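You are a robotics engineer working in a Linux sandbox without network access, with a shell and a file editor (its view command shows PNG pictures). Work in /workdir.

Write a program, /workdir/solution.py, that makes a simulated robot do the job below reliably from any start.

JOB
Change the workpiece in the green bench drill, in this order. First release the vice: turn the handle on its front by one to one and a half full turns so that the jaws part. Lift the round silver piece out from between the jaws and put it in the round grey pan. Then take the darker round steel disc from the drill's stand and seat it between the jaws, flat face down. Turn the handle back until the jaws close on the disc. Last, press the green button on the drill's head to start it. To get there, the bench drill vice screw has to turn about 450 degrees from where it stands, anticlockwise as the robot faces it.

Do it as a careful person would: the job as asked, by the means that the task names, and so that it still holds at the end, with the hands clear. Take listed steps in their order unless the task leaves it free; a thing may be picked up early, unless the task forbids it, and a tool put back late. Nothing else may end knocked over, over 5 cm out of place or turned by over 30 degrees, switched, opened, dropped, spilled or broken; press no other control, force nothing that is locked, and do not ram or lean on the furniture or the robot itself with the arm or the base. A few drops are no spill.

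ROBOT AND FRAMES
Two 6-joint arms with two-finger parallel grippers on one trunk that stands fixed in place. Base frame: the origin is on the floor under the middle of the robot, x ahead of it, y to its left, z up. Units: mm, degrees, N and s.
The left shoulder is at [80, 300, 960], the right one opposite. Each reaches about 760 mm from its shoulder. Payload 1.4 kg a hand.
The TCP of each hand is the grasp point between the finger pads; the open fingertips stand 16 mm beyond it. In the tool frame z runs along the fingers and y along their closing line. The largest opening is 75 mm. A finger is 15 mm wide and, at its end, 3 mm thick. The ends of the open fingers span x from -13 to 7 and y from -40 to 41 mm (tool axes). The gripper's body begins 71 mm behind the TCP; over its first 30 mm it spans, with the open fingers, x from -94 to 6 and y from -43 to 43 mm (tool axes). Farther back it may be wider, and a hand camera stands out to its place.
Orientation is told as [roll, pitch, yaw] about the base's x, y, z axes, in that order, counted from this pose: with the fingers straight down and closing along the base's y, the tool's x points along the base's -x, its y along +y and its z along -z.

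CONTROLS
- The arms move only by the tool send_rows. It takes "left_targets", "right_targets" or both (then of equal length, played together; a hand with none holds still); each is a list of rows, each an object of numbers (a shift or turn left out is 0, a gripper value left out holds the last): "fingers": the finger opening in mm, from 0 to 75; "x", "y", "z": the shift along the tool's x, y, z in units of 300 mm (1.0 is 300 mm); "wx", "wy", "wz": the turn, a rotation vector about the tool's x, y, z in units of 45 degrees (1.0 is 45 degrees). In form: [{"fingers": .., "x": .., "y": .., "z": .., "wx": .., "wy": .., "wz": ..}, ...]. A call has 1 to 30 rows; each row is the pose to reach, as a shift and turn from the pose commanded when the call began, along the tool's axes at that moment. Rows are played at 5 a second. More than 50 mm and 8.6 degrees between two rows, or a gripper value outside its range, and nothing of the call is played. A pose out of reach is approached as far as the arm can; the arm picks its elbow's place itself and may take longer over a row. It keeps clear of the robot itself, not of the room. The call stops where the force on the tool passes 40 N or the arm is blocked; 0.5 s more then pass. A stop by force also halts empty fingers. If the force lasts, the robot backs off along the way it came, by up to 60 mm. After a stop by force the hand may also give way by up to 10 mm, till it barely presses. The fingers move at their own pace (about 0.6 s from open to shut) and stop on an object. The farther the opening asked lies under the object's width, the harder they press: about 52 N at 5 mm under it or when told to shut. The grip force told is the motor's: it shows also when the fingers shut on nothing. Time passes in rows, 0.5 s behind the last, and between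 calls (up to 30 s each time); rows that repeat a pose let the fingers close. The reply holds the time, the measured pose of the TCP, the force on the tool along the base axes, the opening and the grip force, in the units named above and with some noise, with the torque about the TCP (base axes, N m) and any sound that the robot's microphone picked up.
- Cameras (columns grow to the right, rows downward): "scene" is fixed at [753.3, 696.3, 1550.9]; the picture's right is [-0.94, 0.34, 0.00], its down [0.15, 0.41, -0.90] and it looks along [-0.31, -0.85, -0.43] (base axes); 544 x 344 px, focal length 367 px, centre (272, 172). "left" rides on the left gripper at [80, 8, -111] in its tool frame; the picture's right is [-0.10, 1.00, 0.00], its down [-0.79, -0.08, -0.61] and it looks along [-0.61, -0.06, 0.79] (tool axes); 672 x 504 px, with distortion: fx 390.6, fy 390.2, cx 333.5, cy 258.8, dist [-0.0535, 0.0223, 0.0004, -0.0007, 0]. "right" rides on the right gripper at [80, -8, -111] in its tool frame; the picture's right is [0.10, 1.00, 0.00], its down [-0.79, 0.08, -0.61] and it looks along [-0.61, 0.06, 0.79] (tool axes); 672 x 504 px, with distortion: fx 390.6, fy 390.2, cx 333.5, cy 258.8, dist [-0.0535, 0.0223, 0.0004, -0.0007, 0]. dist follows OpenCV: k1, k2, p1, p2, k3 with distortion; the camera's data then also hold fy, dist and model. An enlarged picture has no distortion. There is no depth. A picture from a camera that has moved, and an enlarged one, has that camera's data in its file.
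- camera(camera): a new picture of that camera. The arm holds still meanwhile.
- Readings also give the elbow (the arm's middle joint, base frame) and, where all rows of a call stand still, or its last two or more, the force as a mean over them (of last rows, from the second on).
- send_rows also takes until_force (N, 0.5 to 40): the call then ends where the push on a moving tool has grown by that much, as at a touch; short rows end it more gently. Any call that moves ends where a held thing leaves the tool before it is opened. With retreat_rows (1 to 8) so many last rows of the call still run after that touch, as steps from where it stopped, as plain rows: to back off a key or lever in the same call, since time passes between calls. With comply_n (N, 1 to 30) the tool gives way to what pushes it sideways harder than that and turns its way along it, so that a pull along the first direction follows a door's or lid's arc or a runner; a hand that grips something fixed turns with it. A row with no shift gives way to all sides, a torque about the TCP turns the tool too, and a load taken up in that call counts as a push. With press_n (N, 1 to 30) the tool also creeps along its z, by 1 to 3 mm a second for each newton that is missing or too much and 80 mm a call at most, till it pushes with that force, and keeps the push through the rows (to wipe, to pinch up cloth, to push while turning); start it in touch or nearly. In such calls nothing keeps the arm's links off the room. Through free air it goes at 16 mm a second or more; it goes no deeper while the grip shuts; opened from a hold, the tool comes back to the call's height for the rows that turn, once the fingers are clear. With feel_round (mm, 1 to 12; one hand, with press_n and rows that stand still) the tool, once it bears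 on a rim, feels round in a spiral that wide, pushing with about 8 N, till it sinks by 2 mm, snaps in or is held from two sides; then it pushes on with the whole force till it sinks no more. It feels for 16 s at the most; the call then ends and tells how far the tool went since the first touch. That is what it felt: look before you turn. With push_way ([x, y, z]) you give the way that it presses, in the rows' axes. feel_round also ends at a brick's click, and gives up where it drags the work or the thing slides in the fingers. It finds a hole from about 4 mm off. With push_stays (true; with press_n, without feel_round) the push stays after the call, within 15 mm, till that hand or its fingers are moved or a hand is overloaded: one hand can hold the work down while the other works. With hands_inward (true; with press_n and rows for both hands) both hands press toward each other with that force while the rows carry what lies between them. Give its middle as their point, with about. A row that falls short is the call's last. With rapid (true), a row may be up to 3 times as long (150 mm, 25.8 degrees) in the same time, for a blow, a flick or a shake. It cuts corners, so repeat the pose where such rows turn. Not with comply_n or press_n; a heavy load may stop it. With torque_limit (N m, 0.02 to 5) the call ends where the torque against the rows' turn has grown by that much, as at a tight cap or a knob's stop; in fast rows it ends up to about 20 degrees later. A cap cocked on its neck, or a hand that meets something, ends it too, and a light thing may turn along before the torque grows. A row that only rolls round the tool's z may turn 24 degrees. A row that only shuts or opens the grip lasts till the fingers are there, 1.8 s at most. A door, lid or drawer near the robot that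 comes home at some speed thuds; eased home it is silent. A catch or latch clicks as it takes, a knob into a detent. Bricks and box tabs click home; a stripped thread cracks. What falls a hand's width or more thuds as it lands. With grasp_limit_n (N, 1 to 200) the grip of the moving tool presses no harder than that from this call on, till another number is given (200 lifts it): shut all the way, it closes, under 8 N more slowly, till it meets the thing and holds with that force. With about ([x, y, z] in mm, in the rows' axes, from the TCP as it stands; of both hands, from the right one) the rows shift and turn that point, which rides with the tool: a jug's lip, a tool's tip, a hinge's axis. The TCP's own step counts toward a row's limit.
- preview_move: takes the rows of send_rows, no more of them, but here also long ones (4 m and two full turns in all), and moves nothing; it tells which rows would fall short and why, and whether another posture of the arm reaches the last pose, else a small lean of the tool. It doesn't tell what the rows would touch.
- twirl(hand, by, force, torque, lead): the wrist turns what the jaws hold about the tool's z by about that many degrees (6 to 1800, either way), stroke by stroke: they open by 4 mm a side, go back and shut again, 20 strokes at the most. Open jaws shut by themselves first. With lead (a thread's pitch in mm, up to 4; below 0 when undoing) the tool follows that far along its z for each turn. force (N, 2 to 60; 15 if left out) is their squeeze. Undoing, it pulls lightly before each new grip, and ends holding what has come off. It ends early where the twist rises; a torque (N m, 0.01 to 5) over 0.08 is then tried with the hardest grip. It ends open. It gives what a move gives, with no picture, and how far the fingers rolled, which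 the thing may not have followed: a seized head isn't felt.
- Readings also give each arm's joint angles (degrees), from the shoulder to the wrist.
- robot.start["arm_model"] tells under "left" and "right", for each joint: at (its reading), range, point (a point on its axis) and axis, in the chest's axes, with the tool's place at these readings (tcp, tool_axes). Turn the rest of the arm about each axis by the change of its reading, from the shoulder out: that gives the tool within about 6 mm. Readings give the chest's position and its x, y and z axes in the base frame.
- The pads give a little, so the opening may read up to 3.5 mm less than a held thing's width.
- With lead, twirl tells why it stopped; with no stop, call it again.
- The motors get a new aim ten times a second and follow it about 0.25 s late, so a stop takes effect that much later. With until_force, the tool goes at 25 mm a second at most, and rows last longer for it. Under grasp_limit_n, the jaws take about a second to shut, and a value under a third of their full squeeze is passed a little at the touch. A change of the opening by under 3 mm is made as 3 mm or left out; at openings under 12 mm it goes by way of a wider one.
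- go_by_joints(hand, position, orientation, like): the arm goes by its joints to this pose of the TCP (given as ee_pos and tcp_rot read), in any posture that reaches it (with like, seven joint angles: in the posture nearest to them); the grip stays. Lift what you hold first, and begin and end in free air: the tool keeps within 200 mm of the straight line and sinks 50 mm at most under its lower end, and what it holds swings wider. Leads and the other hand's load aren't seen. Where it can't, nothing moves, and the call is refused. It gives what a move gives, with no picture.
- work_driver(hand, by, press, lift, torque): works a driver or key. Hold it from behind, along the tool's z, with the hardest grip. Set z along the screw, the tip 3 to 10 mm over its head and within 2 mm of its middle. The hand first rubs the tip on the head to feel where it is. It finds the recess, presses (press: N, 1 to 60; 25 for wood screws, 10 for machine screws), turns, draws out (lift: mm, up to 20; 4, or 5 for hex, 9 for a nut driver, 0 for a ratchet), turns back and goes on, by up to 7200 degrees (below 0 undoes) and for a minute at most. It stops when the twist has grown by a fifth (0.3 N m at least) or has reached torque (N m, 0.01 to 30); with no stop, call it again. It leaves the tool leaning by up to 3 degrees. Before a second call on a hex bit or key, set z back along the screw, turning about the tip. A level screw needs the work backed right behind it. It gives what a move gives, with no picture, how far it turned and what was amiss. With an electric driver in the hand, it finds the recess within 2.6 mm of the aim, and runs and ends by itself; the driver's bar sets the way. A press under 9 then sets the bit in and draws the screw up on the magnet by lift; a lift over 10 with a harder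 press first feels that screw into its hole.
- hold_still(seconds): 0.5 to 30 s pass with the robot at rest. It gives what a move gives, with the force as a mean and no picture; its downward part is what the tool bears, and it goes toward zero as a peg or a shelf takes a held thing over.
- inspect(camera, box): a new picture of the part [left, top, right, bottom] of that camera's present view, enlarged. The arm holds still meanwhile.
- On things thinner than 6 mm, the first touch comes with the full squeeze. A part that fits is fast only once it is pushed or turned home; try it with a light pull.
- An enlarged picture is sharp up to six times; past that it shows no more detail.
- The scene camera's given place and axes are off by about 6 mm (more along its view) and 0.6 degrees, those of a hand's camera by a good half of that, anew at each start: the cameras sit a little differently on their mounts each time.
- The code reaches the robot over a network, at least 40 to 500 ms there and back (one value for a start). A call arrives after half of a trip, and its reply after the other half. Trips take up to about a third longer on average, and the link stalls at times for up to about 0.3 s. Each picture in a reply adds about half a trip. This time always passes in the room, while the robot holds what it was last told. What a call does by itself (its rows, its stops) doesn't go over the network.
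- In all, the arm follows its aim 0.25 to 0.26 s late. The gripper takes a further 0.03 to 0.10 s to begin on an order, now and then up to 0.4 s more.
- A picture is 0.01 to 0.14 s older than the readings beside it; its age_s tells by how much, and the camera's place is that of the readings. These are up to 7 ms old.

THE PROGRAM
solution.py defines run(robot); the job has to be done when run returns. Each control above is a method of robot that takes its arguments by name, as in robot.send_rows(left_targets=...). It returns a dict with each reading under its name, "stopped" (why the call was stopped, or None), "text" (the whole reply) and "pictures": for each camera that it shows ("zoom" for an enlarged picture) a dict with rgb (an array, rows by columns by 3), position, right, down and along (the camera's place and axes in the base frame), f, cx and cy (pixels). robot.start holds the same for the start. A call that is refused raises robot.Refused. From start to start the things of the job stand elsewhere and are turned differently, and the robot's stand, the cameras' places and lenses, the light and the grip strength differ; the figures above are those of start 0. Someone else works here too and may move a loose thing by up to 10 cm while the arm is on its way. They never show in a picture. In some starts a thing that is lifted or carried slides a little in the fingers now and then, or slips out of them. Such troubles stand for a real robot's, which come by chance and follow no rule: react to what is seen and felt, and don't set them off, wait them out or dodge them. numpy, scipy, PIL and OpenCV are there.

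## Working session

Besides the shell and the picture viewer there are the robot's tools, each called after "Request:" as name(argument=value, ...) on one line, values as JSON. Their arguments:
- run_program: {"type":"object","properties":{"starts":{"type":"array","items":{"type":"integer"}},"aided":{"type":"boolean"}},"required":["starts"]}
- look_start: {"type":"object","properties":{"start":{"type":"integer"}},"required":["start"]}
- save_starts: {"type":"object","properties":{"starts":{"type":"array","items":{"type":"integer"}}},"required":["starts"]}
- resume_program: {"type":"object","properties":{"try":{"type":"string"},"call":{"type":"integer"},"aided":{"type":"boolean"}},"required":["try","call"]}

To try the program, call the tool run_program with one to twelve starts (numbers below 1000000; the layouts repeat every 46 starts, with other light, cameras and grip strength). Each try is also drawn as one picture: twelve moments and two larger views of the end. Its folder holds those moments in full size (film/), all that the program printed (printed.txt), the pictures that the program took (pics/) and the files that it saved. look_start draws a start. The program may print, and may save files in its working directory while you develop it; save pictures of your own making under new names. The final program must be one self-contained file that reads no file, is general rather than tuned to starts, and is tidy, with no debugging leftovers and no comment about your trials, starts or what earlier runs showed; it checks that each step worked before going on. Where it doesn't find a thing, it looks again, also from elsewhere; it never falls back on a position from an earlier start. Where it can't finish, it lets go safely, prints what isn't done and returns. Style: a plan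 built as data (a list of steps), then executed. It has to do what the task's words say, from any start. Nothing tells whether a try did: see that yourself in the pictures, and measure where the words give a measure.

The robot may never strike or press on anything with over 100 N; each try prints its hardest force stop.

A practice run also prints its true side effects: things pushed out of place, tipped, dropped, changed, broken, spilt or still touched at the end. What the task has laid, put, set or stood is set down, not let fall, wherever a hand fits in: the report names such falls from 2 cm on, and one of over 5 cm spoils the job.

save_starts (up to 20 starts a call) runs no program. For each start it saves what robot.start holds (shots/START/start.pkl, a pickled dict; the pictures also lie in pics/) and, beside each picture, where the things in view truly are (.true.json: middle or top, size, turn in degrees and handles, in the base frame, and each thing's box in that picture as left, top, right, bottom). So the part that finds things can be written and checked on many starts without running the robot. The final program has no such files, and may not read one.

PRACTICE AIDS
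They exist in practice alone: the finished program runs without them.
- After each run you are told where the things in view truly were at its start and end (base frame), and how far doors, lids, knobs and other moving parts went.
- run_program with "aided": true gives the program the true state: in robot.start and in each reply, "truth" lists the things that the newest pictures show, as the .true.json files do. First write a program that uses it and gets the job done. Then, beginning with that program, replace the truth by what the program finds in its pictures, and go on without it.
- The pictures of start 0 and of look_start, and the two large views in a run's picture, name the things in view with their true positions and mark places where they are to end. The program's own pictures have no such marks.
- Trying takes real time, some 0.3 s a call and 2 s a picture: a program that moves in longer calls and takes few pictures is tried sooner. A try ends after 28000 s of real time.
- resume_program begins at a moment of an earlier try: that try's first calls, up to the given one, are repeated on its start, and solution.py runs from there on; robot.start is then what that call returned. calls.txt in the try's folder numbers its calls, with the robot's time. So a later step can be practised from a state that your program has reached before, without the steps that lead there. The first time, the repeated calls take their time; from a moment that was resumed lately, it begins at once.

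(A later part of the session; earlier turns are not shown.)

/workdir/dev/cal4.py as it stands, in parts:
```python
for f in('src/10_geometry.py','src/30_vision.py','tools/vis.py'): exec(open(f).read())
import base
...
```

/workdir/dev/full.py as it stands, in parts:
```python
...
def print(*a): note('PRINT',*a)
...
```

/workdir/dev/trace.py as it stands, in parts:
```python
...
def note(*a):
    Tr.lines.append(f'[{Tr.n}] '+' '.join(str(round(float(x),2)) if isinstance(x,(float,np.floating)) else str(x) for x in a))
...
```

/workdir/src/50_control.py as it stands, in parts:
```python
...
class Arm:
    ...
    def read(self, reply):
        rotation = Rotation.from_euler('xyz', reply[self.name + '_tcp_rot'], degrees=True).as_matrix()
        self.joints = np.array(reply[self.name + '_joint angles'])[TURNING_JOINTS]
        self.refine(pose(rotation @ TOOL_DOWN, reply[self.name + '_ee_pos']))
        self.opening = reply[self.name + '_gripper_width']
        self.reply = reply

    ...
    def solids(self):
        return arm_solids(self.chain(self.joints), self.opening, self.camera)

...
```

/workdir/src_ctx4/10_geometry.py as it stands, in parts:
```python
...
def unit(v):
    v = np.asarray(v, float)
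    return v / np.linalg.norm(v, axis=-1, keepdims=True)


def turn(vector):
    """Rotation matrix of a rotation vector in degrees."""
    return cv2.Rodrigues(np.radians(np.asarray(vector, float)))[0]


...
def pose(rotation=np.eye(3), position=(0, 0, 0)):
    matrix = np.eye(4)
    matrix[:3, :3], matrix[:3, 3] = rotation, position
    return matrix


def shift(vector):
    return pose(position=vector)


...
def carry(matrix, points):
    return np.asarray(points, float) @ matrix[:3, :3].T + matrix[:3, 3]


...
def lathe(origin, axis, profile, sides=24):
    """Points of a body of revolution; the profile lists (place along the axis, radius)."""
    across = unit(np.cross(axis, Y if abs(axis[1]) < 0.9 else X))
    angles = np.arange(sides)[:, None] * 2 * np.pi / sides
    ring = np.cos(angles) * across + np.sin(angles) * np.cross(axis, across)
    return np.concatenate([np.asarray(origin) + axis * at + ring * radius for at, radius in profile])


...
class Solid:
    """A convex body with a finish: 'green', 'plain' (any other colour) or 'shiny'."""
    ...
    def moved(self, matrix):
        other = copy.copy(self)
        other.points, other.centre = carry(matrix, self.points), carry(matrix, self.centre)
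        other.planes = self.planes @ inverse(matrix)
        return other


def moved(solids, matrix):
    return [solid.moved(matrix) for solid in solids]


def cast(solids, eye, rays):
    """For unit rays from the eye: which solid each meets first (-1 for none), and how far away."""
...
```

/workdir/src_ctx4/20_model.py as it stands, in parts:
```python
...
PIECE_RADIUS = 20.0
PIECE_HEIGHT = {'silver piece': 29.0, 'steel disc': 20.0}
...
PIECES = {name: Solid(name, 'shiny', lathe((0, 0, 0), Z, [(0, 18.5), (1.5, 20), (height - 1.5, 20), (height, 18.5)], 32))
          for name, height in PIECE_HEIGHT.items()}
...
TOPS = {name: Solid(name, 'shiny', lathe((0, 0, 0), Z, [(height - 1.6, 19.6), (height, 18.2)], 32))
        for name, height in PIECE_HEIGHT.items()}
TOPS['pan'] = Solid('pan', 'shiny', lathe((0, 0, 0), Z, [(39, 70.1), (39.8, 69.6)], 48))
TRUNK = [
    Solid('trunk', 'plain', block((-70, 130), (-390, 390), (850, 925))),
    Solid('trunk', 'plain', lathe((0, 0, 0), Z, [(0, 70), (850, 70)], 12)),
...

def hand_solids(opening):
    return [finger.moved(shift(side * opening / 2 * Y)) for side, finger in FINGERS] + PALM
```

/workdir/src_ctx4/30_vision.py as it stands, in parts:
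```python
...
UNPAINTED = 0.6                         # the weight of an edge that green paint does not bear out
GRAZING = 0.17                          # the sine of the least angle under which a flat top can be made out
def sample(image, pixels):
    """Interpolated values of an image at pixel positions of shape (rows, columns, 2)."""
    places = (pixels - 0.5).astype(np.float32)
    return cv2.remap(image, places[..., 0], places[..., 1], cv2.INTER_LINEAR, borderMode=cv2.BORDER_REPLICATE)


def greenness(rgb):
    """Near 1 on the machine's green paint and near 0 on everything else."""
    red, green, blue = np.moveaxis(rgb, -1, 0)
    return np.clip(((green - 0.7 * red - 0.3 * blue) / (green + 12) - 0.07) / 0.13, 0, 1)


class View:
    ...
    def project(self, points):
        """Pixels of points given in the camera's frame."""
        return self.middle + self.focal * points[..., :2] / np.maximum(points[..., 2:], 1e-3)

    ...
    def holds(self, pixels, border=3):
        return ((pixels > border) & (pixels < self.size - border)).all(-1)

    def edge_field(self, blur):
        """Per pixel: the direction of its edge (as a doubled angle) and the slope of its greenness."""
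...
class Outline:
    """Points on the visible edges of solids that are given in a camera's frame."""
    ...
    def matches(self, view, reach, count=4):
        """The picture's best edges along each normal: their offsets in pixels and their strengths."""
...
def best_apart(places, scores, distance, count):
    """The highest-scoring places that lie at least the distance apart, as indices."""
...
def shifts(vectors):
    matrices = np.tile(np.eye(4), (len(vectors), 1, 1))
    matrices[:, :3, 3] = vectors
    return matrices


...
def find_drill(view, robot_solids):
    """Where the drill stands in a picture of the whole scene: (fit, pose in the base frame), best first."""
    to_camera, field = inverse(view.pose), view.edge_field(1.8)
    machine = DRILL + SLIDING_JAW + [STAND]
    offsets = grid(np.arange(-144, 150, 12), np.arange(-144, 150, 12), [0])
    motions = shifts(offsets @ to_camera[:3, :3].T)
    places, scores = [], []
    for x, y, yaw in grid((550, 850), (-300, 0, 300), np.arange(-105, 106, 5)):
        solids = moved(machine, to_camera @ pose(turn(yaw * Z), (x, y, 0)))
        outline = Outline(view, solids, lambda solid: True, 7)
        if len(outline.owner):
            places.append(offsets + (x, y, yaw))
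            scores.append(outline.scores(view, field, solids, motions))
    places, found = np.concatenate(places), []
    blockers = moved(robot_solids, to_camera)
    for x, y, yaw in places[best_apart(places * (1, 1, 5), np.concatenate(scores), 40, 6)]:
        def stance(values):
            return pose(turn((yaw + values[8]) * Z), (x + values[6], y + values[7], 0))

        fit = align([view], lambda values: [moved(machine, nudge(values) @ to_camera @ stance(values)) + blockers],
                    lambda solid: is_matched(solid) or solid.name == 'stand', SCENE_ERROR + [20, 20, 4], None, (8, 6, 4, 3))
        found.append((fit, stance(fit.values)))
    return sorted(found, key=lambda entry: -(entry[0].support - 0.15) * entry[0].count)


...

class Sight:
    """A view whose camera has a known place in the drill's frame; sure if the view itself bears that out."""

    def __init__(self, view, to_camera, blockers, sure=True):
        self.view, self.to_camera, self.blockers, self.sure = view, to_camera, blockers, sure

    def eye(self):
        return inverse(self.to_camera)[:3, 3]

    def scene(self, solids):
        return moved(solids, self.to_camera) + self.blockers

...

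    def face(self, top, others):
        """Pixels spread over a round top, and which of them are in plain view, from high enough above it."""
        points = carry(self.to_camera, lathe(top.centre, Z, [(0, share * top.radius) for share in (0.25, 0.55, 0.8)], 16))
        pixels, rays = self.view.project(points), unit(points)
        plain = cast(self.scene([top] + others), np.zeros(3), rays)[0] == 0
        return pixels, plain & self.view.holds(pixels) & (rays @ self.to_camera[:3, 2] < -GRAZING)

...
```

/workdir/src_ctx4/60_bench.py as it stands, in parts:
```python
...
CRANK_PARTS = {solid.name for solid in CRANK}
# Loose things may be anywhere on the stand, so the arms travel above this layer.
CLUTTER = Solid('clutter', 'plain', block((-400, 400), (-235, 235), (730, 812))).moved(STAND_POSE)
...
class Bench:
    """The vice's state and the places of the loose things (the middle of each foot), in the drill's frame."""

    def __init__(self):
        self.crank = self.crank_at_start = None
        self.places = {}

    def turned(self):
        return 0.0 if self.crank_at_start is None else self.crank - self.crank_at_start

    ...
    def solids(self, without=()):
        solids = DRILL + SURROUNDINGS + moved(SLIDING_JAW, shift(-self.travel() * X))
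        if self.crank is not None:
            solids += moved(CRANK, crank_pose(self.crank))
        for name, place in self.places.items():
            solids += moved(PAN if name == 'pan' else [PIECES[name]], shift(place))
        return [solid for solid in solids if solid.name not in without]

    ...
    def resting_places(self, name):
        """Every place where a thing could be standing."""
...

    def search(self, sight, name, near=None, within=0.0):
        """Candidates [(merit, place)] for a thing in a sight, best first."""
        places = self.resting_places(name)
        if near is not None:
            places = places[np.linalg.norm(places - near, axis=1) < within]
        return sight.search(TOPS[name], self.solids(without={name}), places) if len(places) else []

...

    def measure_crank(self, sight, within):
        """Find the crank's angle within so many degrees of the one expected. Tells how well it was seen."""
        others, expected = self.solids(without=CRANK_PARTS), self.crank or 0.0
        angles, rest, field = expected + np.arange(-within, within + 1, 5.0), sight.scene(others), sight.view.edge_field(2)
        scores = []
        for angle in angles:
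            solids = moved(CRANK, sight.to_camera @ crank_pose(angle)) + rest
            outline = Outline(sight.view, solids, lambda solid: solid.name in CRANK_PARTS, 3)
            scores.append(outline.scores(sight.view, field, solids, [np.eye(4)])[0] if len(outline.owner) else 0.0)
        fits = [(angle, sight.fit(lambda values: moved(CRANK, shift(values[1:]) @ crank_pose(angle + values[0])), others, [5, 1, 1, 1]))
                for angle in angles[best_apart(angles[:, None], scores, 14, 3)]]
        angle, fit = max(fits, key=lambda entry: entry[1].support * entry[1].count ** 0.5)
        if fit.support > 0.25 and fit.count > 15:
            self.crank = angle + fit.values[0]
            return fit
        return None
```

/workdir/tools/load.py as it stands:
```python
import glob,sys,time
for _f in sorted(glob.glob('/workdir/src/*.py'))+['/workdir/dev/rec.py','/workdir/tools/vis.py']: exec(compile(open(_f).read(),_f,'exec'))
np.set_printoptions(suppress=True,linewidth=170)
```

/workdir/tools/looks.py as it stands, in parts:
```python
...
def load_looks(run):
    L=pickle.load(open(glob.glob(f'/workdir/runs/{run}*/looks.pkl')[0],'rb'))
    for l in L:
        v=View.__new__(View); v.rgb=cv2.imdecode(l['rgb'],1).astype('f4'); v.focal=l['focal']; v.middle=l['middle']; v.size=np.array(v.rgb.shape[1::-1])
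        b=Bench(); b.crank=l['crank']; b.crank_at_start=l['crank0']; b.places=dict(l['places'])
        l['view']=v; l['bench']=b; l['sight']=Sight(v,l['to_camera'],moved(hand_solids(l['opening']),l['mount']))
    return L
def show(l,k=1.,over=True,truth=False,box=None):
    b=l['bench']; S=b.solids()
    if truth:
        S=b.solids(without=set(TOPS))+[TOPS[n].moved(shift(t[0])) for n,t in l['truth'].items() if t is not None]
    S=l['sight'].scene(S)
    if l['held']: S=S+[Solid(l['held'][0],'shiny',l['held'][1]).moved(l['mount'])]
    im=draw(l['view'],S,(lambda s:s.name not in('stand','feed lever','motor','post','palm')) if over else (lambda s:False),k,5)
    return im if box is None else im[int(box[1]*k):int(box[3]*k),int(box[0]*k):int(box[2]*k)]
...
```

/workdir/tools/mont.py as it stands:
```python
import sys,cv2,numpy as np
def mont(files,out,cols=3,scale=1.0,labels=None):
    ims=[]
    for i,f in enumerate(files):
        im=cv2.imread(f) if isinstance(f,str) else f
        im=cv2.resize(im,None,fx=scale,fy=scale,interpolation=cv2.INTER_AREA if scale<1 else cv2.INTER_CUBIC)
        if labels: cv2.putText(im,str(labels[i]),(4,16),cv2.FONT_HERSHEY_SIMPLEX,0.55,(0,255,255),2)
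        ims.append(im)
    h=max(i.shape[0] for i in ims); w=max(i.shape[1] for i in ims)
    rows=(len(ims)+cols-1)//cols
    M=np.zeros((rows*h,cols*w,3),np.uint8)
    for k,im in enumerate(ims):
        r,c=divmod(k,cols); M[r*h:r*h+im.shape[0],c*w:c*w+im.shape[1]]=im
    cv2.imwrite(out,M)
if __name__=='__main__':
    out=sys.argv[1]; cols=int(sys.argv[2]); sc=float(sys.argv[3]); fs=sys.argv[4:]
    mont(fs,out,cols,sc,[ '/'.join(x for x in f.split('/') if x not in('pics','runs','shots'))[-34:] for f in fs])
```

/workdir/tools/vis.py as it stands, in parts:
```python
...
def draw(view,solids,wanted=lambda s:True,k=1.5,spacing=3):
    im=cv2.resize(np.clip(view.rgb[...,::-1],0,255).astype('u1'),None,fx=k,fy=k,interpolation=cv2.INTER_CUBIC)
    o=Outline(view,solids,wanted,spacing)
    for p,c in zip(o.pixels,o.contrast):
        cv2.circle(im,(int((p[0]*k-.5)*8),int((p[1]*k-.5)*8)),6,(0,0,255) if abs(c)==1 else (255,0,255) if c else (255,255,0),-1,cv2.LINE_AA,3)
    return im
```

```bash
cd /workdir; cat tools/vis.py; cat > /tmp/c.py <<'E'
exec(open('/workdir/tools/looks.py').read().split("if __name__")[0])
L=load_looks(sys.argv[1]); name=sys.argv[2]; ims=[]; idx=[]
for i,l in enumerate(L):
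    t=l['truth'][name]
    if t is None or t[1]<45: continue
    p=t[0]+(0,0,20); c=carry(l['to_camera'],p); px=l['view'].project(c)
    vis=cast(l['sight'].scene(l['bench'].solids(without={name})),np.zeros(3),unit(c)[None])[1][0]>np.linalg.norm(c)-25
    if l['view'].holds(px,10) and c[2]>0 and vis:
        im=cv2.getRectSubPix(l['view'].rgb.astype('u1'),(130,130),tuple(map(float,px))); ims.append(cv2.resize(im,None,fx=2,fy=2,interpolation=cv2.INTER_CUBIC)); idx.append(i)
print(idx,t); mont(ims[:15],'/workdir/v/a.png',5,1,idx[:15])
E
python /tmp/c.py 018_start19 'silver piece'
```

```text
import sys; sys.path.insert(0,'/workdir/tools')
from grid import loadpic,things,drill
from mont import mont
import pickle,glob,json
def draw(view,solids,wanted=lambda s:True,k=1.5,spacing=3):
    im=cv2.resize(np.clip(view.rgb[...,::-1],0,255).astype('u1'),None,fx=k,fy=k,interpolation=cv2.INTER_CUBIC)
    o=Outline(view,solids,wanted,spacing)
    for p,c in zip(o.pixels,o.contrast):
        cv2.circle(im,(int((p[0]*k-.5)*8),int((p[1]*k-.5)*8)),6,(0,0,255) if abs(c)==1 else (255,0,255) if c else (255,255,0),-1,cv2.LINE_AA,3)
    return im
[20, 21, 22, 26, 27, 28, 29, 35, 36, 37, 38, 42, 43, 44, 45, 49, 51, 52, 56, 58, 59, 63] (array([-226.23087442, -101.18792157,  773.        ]), 90)
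```

View /workdir/v/a.png

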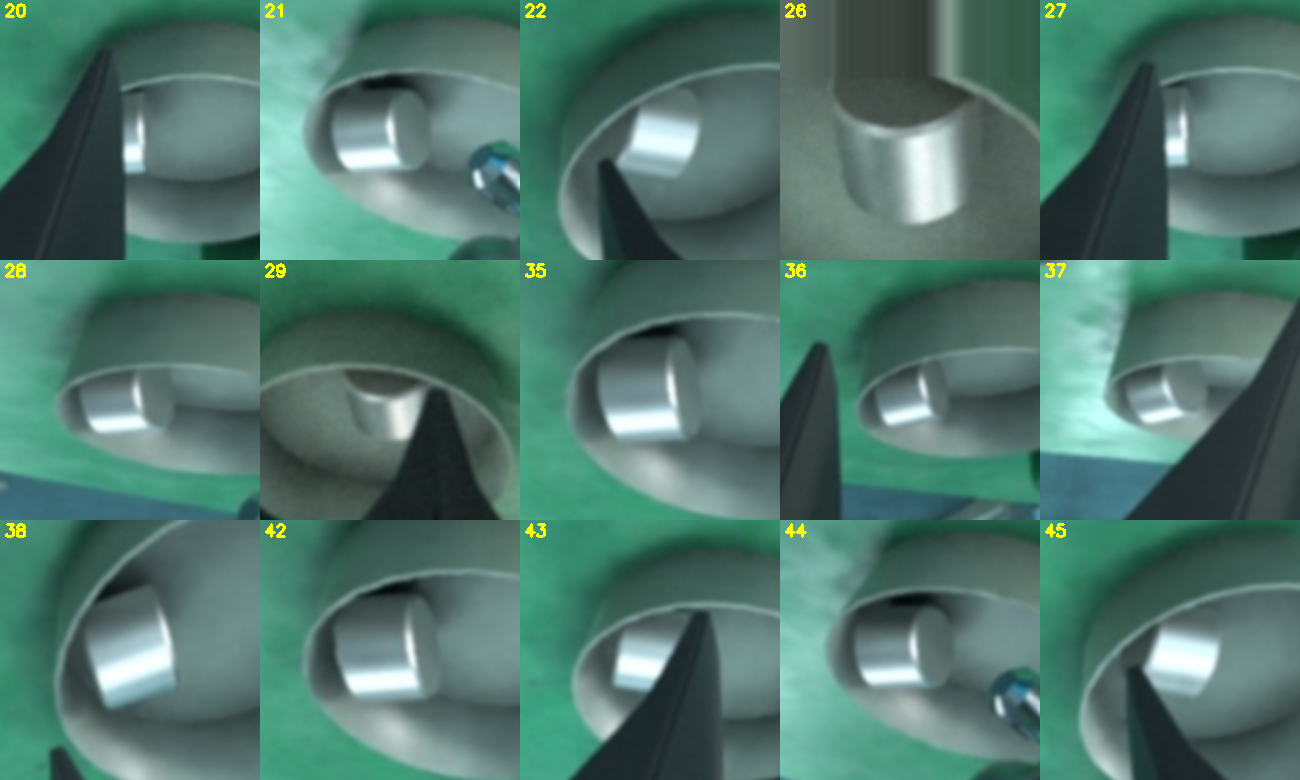

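```bash
cd /workdir; python - <<'E'
import pickle
L=pickle.load(open('/workdir/runs/018_start19/log.pkl','rb'))
for n in (102,130,200):
    print([t for t in L[n][2]['truth'] if 'alumin' in t['name']])
E
sed -n 1,140p src/10_geometry.py | grep -v '^$' | sed -n 1,200p; cat dev/fake.py
```

```text
[{'name': 'aluminium billet', 'centre': [595.0, -3.0, 993.0], 'size': [40.0, 40.0, 29.0], 'yaw': 179.0, 'tilt': 0, 'foot_top_z': [978.0, 1008.0]}]
[{'name': 'aluminium billet', 'centre': [532.0, -46.0, 794.0], 'size': [40.0, 40.0, 29.0], 'yaw': 138.0, 'tilt': 90, 'foot_top_z': [773.0, 815.0]}]
[{'name': 'aluminium billet', 'centre': [532.0, -46.0, 794.0], 'size': [40.0, 40.0, 29.0], 'yaw': 138.0, 'tilt': 90, 'foot_top_z': [773.0, 815.0]}]
import collections
import copy
import itertools
import cv2
import numpy as np
from scipy.spatial import ConvexHull
from scipy.spatial.transform import Rotation
X, Y, Z = np.eye(3)
# ---------------------------------------------------------------- geometry
def unit(v):
    v = np.asarray(v, float)
    return v / np.linalg.norm(v, axis=-1, keepdims=True)
def turn(vector):
    """Rotation matrix of a rotation vector in degrees."""
    return cv2.Rodrigues(np.radians(np.asarray(vector, float)))[0]
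def turn_vector(rotation):
    return Rotation.from_matrix(rotation).as_rotvec(degrees=True)
def cross(a, b):
    """The cross product along the last axis; quicker than numpy's for a few vectors."""
    return a[..., [1, 2, 0]] * b[..., [2, 0, 1]] - a[..., [2, 0, 1]] * b[..., [1, 2, 0]]
def angle_about(axis, a, b):
    """Degrees by which a has to turn about the axis to point like b."""
    return np.degrees(np.arctan2(axis @ cross(a, b), a @ b - (a @ axis) * (b @ axis)))
def pose(rotation=np.eye(3), position=(0, 0, 0)):
    matrix = np.eye(4)
    matrix[:3, :3], matrix[:3, 3] = rotation, position
    return matrix
def shift(vector):
    return pose(position=vector)
def swing(vector, point):
    """Rotation about a point."""
    rotation = turn(vector)
    return pose(rotation, point - rotation @ point)
def nudge(step, point=np.zeros(3)):
    """Small motion: three shifts and three turns about a point."""
    return shift(step[:3]) @ swing(step[3:6], point)
def inverse(matrix):
    return pose(matrix[:3, :3].T, -matrix[:3, :3].T @ matrix[:3, 3])
def carry(matrix, points):
    return np.asarray(points, float) @ matrix[:3, :3].T + matrix[:3, 3]
def wrap(degrees):
    return (degrees + 180) % 360 - 180
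def lathe(origin, axis, profile, sides=24):
    """Points of a body of revolution; the profile lists (place along the axis, radius)."""
    across = unit(np.cross(axis, Y if abs(axis[1]) < 0.9 else X))
    angles = np.arange(sides)[:, None] * 2 * np.pi / sides
    ring = np.cos(angles) * across + np.sin(angles) * np.cross(axis, across)
    return np.concatenate([np.asarray(origin) + axis * at + ring * radius for at, radius in profile])
def ball(centre, radius, sides=16):
    angles = np.linspace(0, np.pi, sides // 2 + 1)
    return lathe(centre, Z, zip(radius * np.cos(angles), radius * np.sin(angles)), sides)
def block(xs, ys, zs, radius=0.0, sides=12):
    """Points of a box whose edges are rounded, or with four sides chamfered."""
    rounding = ball((0, 0, 0), 1.0, sides) if radius else np.zeros((1, 3))
    points = []
    for signs in itertools.product((-1, 1), repeat=3):
        corner = [span[sign > 0] - sign * radius for span, sign in zip((xs, ys, zs), signs)]
        points.append(corner + radius * rounding[(rounding * signs > -1e-9).all(1)])
    return np.concatenate(points)
class Solid:
    """A convex body with a finish: 'green', 'plain' (any other colour) or 'shiny'."""
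    def __init__(self, name, finish, points):
        self.name, self.finish, self.points = name, finish, np.asarray(points, float)
        hull = ConvexHull(self.points)
        _, first, facet = np.unique(hull.equations.round(4) + 0.0, axis=0, return_index=True, return_inverse=True)
        self.planes = hull.equations[first]
        facet = facet.ravel()
        triangle, corner = np.nonzero(facet[:, None] < facet[hull.neighbors])
        self.edges = np.c_[hull.simplices[triangle, (corner + 1) % 3], hull.simplices[triangle, (corner + 2) % 3]]
        self.sides = np.c_[facet[triangle], facet[hull.neighbors[triangle, corner]]]
        self.sharp = (self.planes[self.sides[:, 0], :3] * self.planes[self.sides[:, 1], :3]).sum(1) < 0.8
        self.centre = (self.points.min(0) + self.points.max(0)) / 2
        self.radius = np.linalg.norm(self.points - self.centre, axis=1).max()
    def moved(self, matrix):
        other = copy.copy(self)
        other.points, other.centre = carry(matrix, self.points), carry(matrix, self.centre)
        other.planes = self.planes @ inverse(matrix)
        return other
def moved(solids, matrix):
    return [solid.moved(matrix) for solid in solids]
def cast(solids, eye, rays):
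    """For unit rays from the eye: which solid each meets first (-1 for none), and how far away."""
    index, depth = np.full(len(rays), -1), np.full(len(rays), np.inf)
    for number, solid in enumerate(solids):
        offset = solid.centre - eye
        near = np.flatnonzero(offset @ offset - np.maximum(rays @ offset, 0) ** 2 < solid.radius ** 2)
        if not len(near):
            continue
        slope = rays[near] @ solid.planes[:, :3].T
        slope[slope == 0] = 1e-12
        reach = -(solid.planes @ np.r_[eye, 1]) / slope
        enter = np.where(slope < 0, reach, -np.inf).max(1)
        leave = np.where(slope > 0, reach, np.inf).min(1)
        hit = (enter < leave) & (enter > 0) & (enter < depth[near])
        index[near[hit]], depth[near[hit]] = number, enter[hit]
    return index, depth
# planning only: a robot that moves perfectly and a Worker that knows the truth
exec(open('/workdir/tools/load.py').read())
np.set_printoptions(precision=0)
class FakeRobot:
    class Refused(Exception): pass
    def __init__(s,n): s.start=pickle.load(open(f'/workdir/shots/{n}/start.pkl','rb'))
def true_place(s,name,D):
    t=[t for t in things(s) if t['name']==name and 'centre' in t][0]; p=carry(inverse(D),t['centre']); p[2]=t['foot_top_z'][0]; return p
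def fake(n):
    r=FakeRobot(n); w=Worker(r); D=drill(n)
    w.arms=[Arm(r,h,w.random) for h in('left','right')]
    for a in w.arms: a.start_from(D); a.calibrated=True
    b=w.bench; b.crank=b.crank_at_start=19.4
    b.places={k:true_place(n,v,D) for k,v in{'silver piece':'aluminium billet','steel disc':'steel billet','pan':'drip pan'}.items()}
    return w
```

```bash
cd /workdir; cat > /tmp/sub.py <<'E'
def sub(p,a,b,n=1):
    p='/workdir/'+p; s=open(p).read(); assert s.count(a)==n,(p,a,s.count(a)); open(p,'w').write(s.replace(a,b))
def between(p,a,z,b):
    p='/workdir/'+p; s=open(p).read(); i=s.index(a); j=len(s) if z is None else s.index(z,i); open(p,'w').write(s[:i]+b+s[j:])
E
python - <<'E'
exec(open('/tmp/sub.py').read())
p='src/20_model.py'
sub(p,'''TRUNK = [
''','''# A piece that has come to lie on its side is looked for as a whole.
BODIES = {name: Solid(name, 'plain', lathe((0, 0, 0), Z, [(0.5, 19.7), (height - 0.5, 19.7)], 32))
          for name, height in PIECE_HEIGHT.items()}
TRUNK = [
''')
sub(p,'''def hand_solids(opening):''','''def stance(name, heading, roll=0.0):
    """A thing's pose at its place, turned about its own axis. With a heading it lies on its side, its top facing that way."""
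    if heading is None:
        return pose(turn(roll * Z))
    return pose(turn(heading * Z) @ turn(90 * Y) @ turn(roll * Z), PIECE_RADIUS * Z) @ shift(-PIECE_HEIGHT[name] / 2 * Z)


def figure(name, heading):
    """What a thing is known by in pictures."""
    return TOPS[name] if heading is None else BODIES[name].moved(stance(name, heading))


def hand_solids(opening):''')
p='src/30_vision.py'
sub(p,"        def stance(values):\n","        def standing(values):\n")
sub(p,"to_camera @ stance(values)) + blockers","to_camera @ standing(values)) + blockers")
sub(p,"found.append((fit, stance(fit.values)))","found.append((fit, standing(fit.values)))")
between(p,"    def face(self, top, others):",None,'''    def face(self, shape, others):
        """Pixels spread over a shape, and which of them are in plain view, from high enough above it."""
        spokes = shape.points[::len(shape.points) // 16] - shape.centre
        points = carry(self.to_camera, shape.centre + np.concatenate([share * spokes for share in (0.25, 0.55, 0.8)]))
        pixels, rays = self.view.project(points), unit(points)
        plain = cast(self.scene([shape] + others), np.zeros(3), rays)[0] == 0
        return pixels, plain & self.view.holds(pixels) & (rays @ self.to_camera[:3, 2] < -GRAZING)

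    def merit(self, name, place, heading, others):
        """How much the picture shows a thing: an edge all round, and within it no green and no edges but a lying piece's streaks."""
        shape = figure(name, heading).moved(shift(place))
        view, scene = self.view, self.scene([shape] + others)
        pixels, plain = self.face(shape, others)
        outline = Outline(view, scene, lambda solid: solid is scene[0], 3)
        if plain.mean() < 0.25 or len(outline.owner) < 8:
            return 0.0
        outline.contrast[:] = 0
        offsets, strengths = outline.matches(view, 4)
        edge = (strengths * np.exp(-0.5 * (offsets / 1.5) ** 2)).max(1).mean() / UNPAINTED
        within = sample(view.edge_field(1.0), pixels[None, plain])[0, :, :2]
        rough = np.linalg.norm(within, axis=1).mean()
        if heading is not None:
            ends = view.project(carry(self.to_camera, shape.centre + np.outer((-5, 5), turn(heading * Z) @ X)))
            across, down = unit(ends[1] - ends[0])
            rough = (rough + within.mean(0) @ (across ** 2 - down ** 2, 2 * across * down)) / 2
        return float((edge - rough) * (1 - greenness(sample(view.rgb, pixels[None, plain])).mean()) * min(1, 0.35 + plain.mean()))

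    def scan(self, shape, field, places, scale):
        """How well a shape's outline lies on the picture's edges at each of the places."""
        scores, spacing = np.full(len(places), -np.inf), float(np.clip(shape.radius * scale / 10, 1.5, 6))
        _, cell = np.unique(places // 40, axis=0, return_inverse=True)
        for members in (np.flatnonzero(cell.ravel() == number) for number in range(cell.max() + 1)):
            middle = places[members].mean(0)
            solids = [shape.moved(self.to_camera @ shift(middle))]
            outline = Outline(self.view, solids, lambda _: True, spacing)
            if len(outline.owner) > 8:
                outline.contrast *= 2
                motions = shifts((places[members] - middle) @ self.to_camera[:3, :3].T)
                scores[members] = outline.scores(self.view, field, solids, motions) / (len(outline.owner) + 10)
        return scores

    def search(self, name, others, places, headings, count=6):
        """The likeliest of the places and headings for a thing, each refined: finds, best first."""
        view, rest, shapes = self.view, self.scene(others), [figure(name, heading) for heading in headings]
        seen = carry(self.to_camera, places + shapes[0].centre)
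        inside = view.holds(view.project(seen), -20) & (seen[:, 2] > 60) & (unit(seen) @ self.to_camera[:3, 2] < -GRAZING)
        if not inside.any():
            return []
        places, seen = places[inside], seen[inside]
        scale = view.focal[0] / np.median(seen[:, 2])
        field = view.edge_field(float(np.clip(1.5 * scale, 1.0, 4.0)))
        scores = np.array([self.scan(shape, field, places, scale) for shape in shapes])
        marks = lathe(np.zeros(3), Z, [(0, 0.8 * TOPS[name].radius)], 4) @ self.to_camera[:3, :3].T
        depths = np.array([cast(rest, np.zeros(3), unit(seen + mark))[1] for mark in marks])
        scores[:, (depths < np.linalg.norm(seen, axis=1) - TOPS[name].radius).all(0)] = -np.inf
        finds = []
        for index in best_apart(places, scores.max(0), 12, count):
            place, heading = places[index], headings[scores[:, index].argmax()]
            shape = figure(name, heading)
            fit = self.fit(lambda values: [shape.moved(pose(turn(values[2] * Z), place + (*values[:2], 0)))], others,
                           [5, 5, 0.01 if heading is None else 12], np.clip(np.array([5, 3, 2]) * scale, 3, 14).round())
            place, heading = place + (*fit.values[:2], 0), None if heading is None else heading + fit.values[2]
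            finds.append(Find(self.merit(name, place, heading, others), place, heading))
        return sorted(finds, key=lambda find: -find.merit)
''')
sub(p,"class Sight:",'''Find = collections.namedtuple('Find', 'merit place heading')


class Sight:''')
p='src/60_bench.py'
sub(p,'''the places of the loose things (the middle of each foot), in the drill's frame."""''','''the loose things' places (under their middles) and, if they lie, headings, in the drill's frame."""''')
sub(p,"        self.places = {}\n","        self.places, self.headings = {}, dict.fromkeys(TOPS)\n\n    def note(self, name, place, heading=None):\n        self.places[name], self.headings[name] = place, heading\n")
sub(p,"[PIECES[name]], shift(place))","[PIECES[name]], shift(place) @ stance(name, self.headings[name]))")
between(p,"    def search(self, sight, name","    def measure_crank",'''    def search(self, sight, name, near=None, within=np.inf, kinds=None):
        """Finds of a thing in a sight, best first. The kinds are the headings to try, for standing and for lying."""
        places, others = self.resting_places(name), self.solids(without={name})
        if near is not None:
            places = places[np.linalg.norm(places - near, axis=1) < within]
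        kinds = kinds or [STANDING] + [LYING] * (name in PIECES)
        finds = [find for headings in kinds for find in sight.search(name, others, places, headings)]
        return sorted(finds, key=lambda find: -find.merit)

    def check(self, sight, name, place, heading, within):
        """Seek a thing as it is thought to be: the find, and the share of it that the sight could show."""
        share = sight.face(figure(name, heading).moved(shift(place)), self.solids(without={name}))[1].mean()
        finds = self.search(sight, name, place, within, [[heading]]) if share > 0.25 else []
        return finds[0] if finds else Find(0.0, place, heading), share

''')
sub(p,"# Loose things may be","STANDING, LYING = [None], list(range(0, 180, 20))\n# Loose things may be")
E
cat > dev/t_lie.py <<'E'
# lying pieces: best finds in each look, beside the truth
exec(open('/workdir/tools/looks.py').read().split("if __name__")[0])
np.set_printoptions(precision=0)
for run in sys.argv[1:]:
  L=load_looks(run); seen=set()
  for i,l in enumerate(L):
    for name in PIECES:
      t=l['truth'][name]
      if t is None or not 45<t[1]<135 or t[0][2]<700 or l['held']: continue
      key=tuple((l['sight'].eye()//15).astype(int))+tuple(t[0]//10)
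      if key in seen: continue
      seen.add(key); b=l['bench']; b.places.pop(name,None); t0=time.time()
      if l['truth']['pan'] is not None and 'pan' in b.places: b.places['pan']=np.r_[l['truth']['pan'][0][:2],770]
      F=b.search(l['sight'],name); share=l['sight'].face(figure(name,0).moved(shift(t[0])),b.solids(without={name}))[1].mean()
      near=lambda f:np.linalg.norm((f.place-t[0])[:2])
      good=[f for f in F if f.heading is not None and near(f)<6][:1]; bad=[f for f in F if f.heading is None or near(f)>=6][:2]
      print(run[-7:],i,name[:3],f'share {share:.1f}','GOOD',*[f'{f.merit:.2f} {(f.place-t[0])[:2]} {f.heading%180:.0f}' for f in good],'| BAD',*[f"{f.merit:.2f}{'S' if f.heading is None else 'L'}@{near(f):.0f}" for f in bad],f'{time.time()-t0:.1f}s',flush=True)
E
OMP_NUM_THREADS=1 python dev/t_lie.py 018_start19
```

```text
start19 20 sil share 0.6 GOOD | BAD 0.18S@232 0.17S@220 1.9s
start19 21 sil share 1.0 GOOD 0.49 [-2. -1.] 64 | BAD 0.16S@197 0.14S@195 1.9s
start19 22 sil share 0.9 GOOD | BAD 0.01L@24 0.00S@289 1.6s
start19 23 sil share 0.0 GOOD | BAD 0.28L@99 0.25L@259 1.3s
start19 24 sil share 0.0 GOOD | BAD 0.18S@163 0.17L@237 1.0s
start19 25 sil share 0.6 GOOD | BAD 0.30L@195 0.24L@185 1.6s
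start19 26 sil share 0.9 GOOD 0.17 [-0. -0.] 63 | BAD 0.11L@28 0.10L@293 1.6s
start19 28 sil share 0.9 GOOD 0.42 [ 4. -3.] 64 | BAD 0.05S@173 0.02S@209 1.6s
start19 29 sil share 0.7 GOOD | BAD 0.17L@38 0.11S@234 1.9s
start19 30 sil share 0.0 GOOD | BAD 0.29S@182 0.12L@197 1.3s
start19 31 sil share 0.0 GOOD | BAD 0.18S@186 0.17S@181 1.3s
start19 32 sil share 0.0 GOOD | BAD 0.22S@198 0.20S@190 1.4s
start19 33 sil share 0.0 GOOD | BAD 0.21S@104 0.16S@285 1.3s
start19 34 sil share 0.5 GOOD | BAD 0.14S@44 0.12L@194 1.8s
start19 35 sil share 1.0 GOOD 0.47 [-0.  2.] 65 | BAD 0.28L@84 0.22S@232 1.8s
start19 36 sil share 0.9 GOOD | BAD 0.14S@175 0.09S@197 1.7s
start19 37 sil share 0.9 GOOD 0.40 [-3.  4.] 62 | BAD 0.23S@167 0.23S@149 1.8s
start19 38 sil share 1.0 GOOD 0.77 [-2.  1.] 65 | BAD 0.37L@12 0.20L@415 1.4s
start19 39 sil share 0.0 GOOD | BAD 0.27S@179 0.25S@243 1.4s
start19 40 sil share 0.0 GOOD | BAD -0.00S@212 0.00S@151 1.0s
start19 42 sil share 1.0 GOOD | BAD 0.45L@7 0.29L@85 1.8s
start19 43 sil share 0.8 GOOD 0.81 [-0.  1.] 67 | BAD 0.21S@4 0.19S@223 1.8s
start19 45 sil share 0.8 GOOD | BAD 0.07S@3 0.05S@431 1.6s
start19 51 sil share 0.9 GOOD | BAD 0.19L@12 0.15L@268 1.8s
start19 52 sil share 0.4 GOOD | BAD 0.21L@64 0.15L@164 1.9s
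start19 55 sil share 0.6 GOOD | BAD 0.29L@178 0.25L@167 2.0s
start19 57 sil share 0.6 GOOD | BAD 0.26S@236 0.26S@246 1.4s
start19 58 sil share 0.8 GOOD | BAD 0.21S@343 0.00S@304 1.5s
start19 59 sil share 0.9 GOOD 0.56 [-1. -0.] 67 | BAD 0.12L@11 0.00S@151 1.4s
start19 60 sil share 0.0 GOOD | BAD 0.32L@260 0.25L@99 1.3s
```

```bash
cd /workdir; python - <<'E'
exec(open('/tmp/sub.py').read())
p='src/30_vision.py'
sub(p,"def search(self, name, others, places, headings, count=6):","def search(self, name, others, places, headings):")
sub(p,'''        finds = []
        for index in best_apart(places, scores.max(0), 12, count):
''','''        levels = [np.where(places[:, 2] == level, scores.max(0), -np.inf) for level in np.unique(places[:, 2])]
        finds = []
        for index in (index for level in levels for index in best_apart(places, level, 10, 6 if np.isfinite(level).sum() > 1500 else 4)):
''')
E
OMP_NUM_THREADS=1 python dev/t_lie.py 018_start19 | grep -v "share 0.0"; python tools/looks.py 018_start19 22 36 45 58 -t
```

```text
start19 20 sil share 0.6 GOOD | BAD 0.36L@7 0.18S@232 2.6s
start19 21 sil share 1.0 GOOD 0.49 [-2. -1.] 64 | BAD 0.33L@16 0.18L@79 2.6s
start19 22 sil share 0.9 GOOD | BAD 0.28S@152 0.10L@152 2.2s
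start19 25 sil share 0.6 GOOD 0.27 [-1.  0.] 64 | BAD 0.30L@195 0.25L@28 2.3s
start19 26 sil share 0.9 GOOD 0.17 [-0. -0.] 63 | BAD 0.13L@282 0.11L@28 2.7s
start19 28 sil share 0.9 GOOD 0.46 [ 0. -0.] 70 | BAD 0.18L@23 0.05S@56 2.2s
start19 29 sil share 0.7 GOOD | BAD 0.17L@38 0.14S@31 2.5s
start19 34 sil share 0.5 GOOD 0.37 [-0. -1.] 64 | BAD 0.15L@26 0.14S@44 2.4s
start19 35 sil share 1.0 GOOD 0.47 [-0.  2.] 65 | BAD 0.45L@7 0.28L@84 2.7s
start19 36 sil share 0.9 GOOD | BAD 0.28L@71 0.15L@230 2.4s
start19 37 sil share 0.9 GOOD 0.40 [-3.  4.] 62 | BAD 0.26S@151 0.23S@167 2.4s
start19 38 sil share 1.0 GOOD 0.77 [-2.  1.] 65 | BAD 0.68L@11 0.37L@12 2.5s
start19 42 sil share 1.0 GOOD | BAD 0.45L@7 0.29L@85 2.5s
start19 43 sil share 0.8 GOOD 0.76 [-1.  1.] 70 | BAD 0.21S@4 0.19S@223 2.3s
start19 45 sil share 0.8 GOOD | BAD 0.13L@25 0.07L@20 2.2s
start19 51 sil share 0.9 GOOD 0.09 [5. 2.] 80 | BAD 0.47L@7 0.19L@12 2.4s
start19 52 sil share 0.4 GOOD | BAD 0.21L@64 0.19S@34 2.7s
start19 55 sil share 0.6 GOOD | BAD 0.32L@150 0.31L@151 3.1s
start19 57 sil share 0.6 GOOD | BAD 0.26S@236 0.26S@246 2.0s
start19 58 sil share 0.8 GOOD 0.46 [-2.  0.] 62 | BAD 0.21S@343 0.13L@108 2.4s
start19 59 sil share 0.9 GOOD 0.56 [-1. -0.] 67 | BAD 0.13S@224 0.12L@11 2.2s
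```

```bash
cd /workdir; cat > /tmp/c.py <<'E'
exec(open('/workdir/tools/looks.py').read().split("if __name__")[0])
np.set_printoptions(precision=1)
L=load_looks(sys.argv[1]); name={'s':'silver piece','d':'steel disc'}[sys.argv[2]]; ims=[]; lab=[]
for i in map(int,sys.argv[3:]):
    l=L[i]; t=l['truth'][name]; b=l['bench']; b.places.pop(name,None); b.places['pan']=np.r_[l['truth']['pan'][0][:2],770]
    F=b.search(l['sight'],name,t[0],25)[:2]
    for f in F:
        S=l['sight'].scene([figure(name,f.heading).moved(shift(f.place))]+b.solids()); im=draw(l['view'],S,lambda s:s is S[0],3,4)
        px=l['view'].project(carry(l['to_camera'],t[0]+(0,0,20)))*3; ims.append(cv2.getRectSubPix(im,(300,300),tuple(map(float,px)))); lab.append(f'{i} {f.merit:.2f}'); print(i,round(f.merit,2),f.place-t[0],f.heading)
mont(ims,'/workdir/v/a.png',4,1,lab)
E
python /tmp/c.py 018_start19 s 38 42 35 22 45 36
```

```text
38 0.77 [-1.6  0.6  1. ] 65.37792147059234
38 0.68 [-9.8  4.4  1. ] 65.62127534522725
42 0.43 [-5.4  4.8  1. ] 65.04093708382294
42 0.31 [-16.4  11.5   1. ] 57.673618922522174
35 0.47 [-0.1  1.8  1. ] 65.37234343509292
35 0.42 [-4.8  4.5  1. ] 62.86639398801731
22 0.5 [-2.1 -0.4  1. ] 71.23916667296265
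22 0.02 [23.   7.3  1. ] 20.090551788238816
45 0.08 [20.7  1.8  1. ] 4.213294761971134
45 0.07 [1.5 4.4 1. ] 114.77993323433111
36 0.47 [-8.4  4.   1. ] 44.77324919906915
36 0.27 [ 8.6 -4.9  1. ] 65.16040968511834
```

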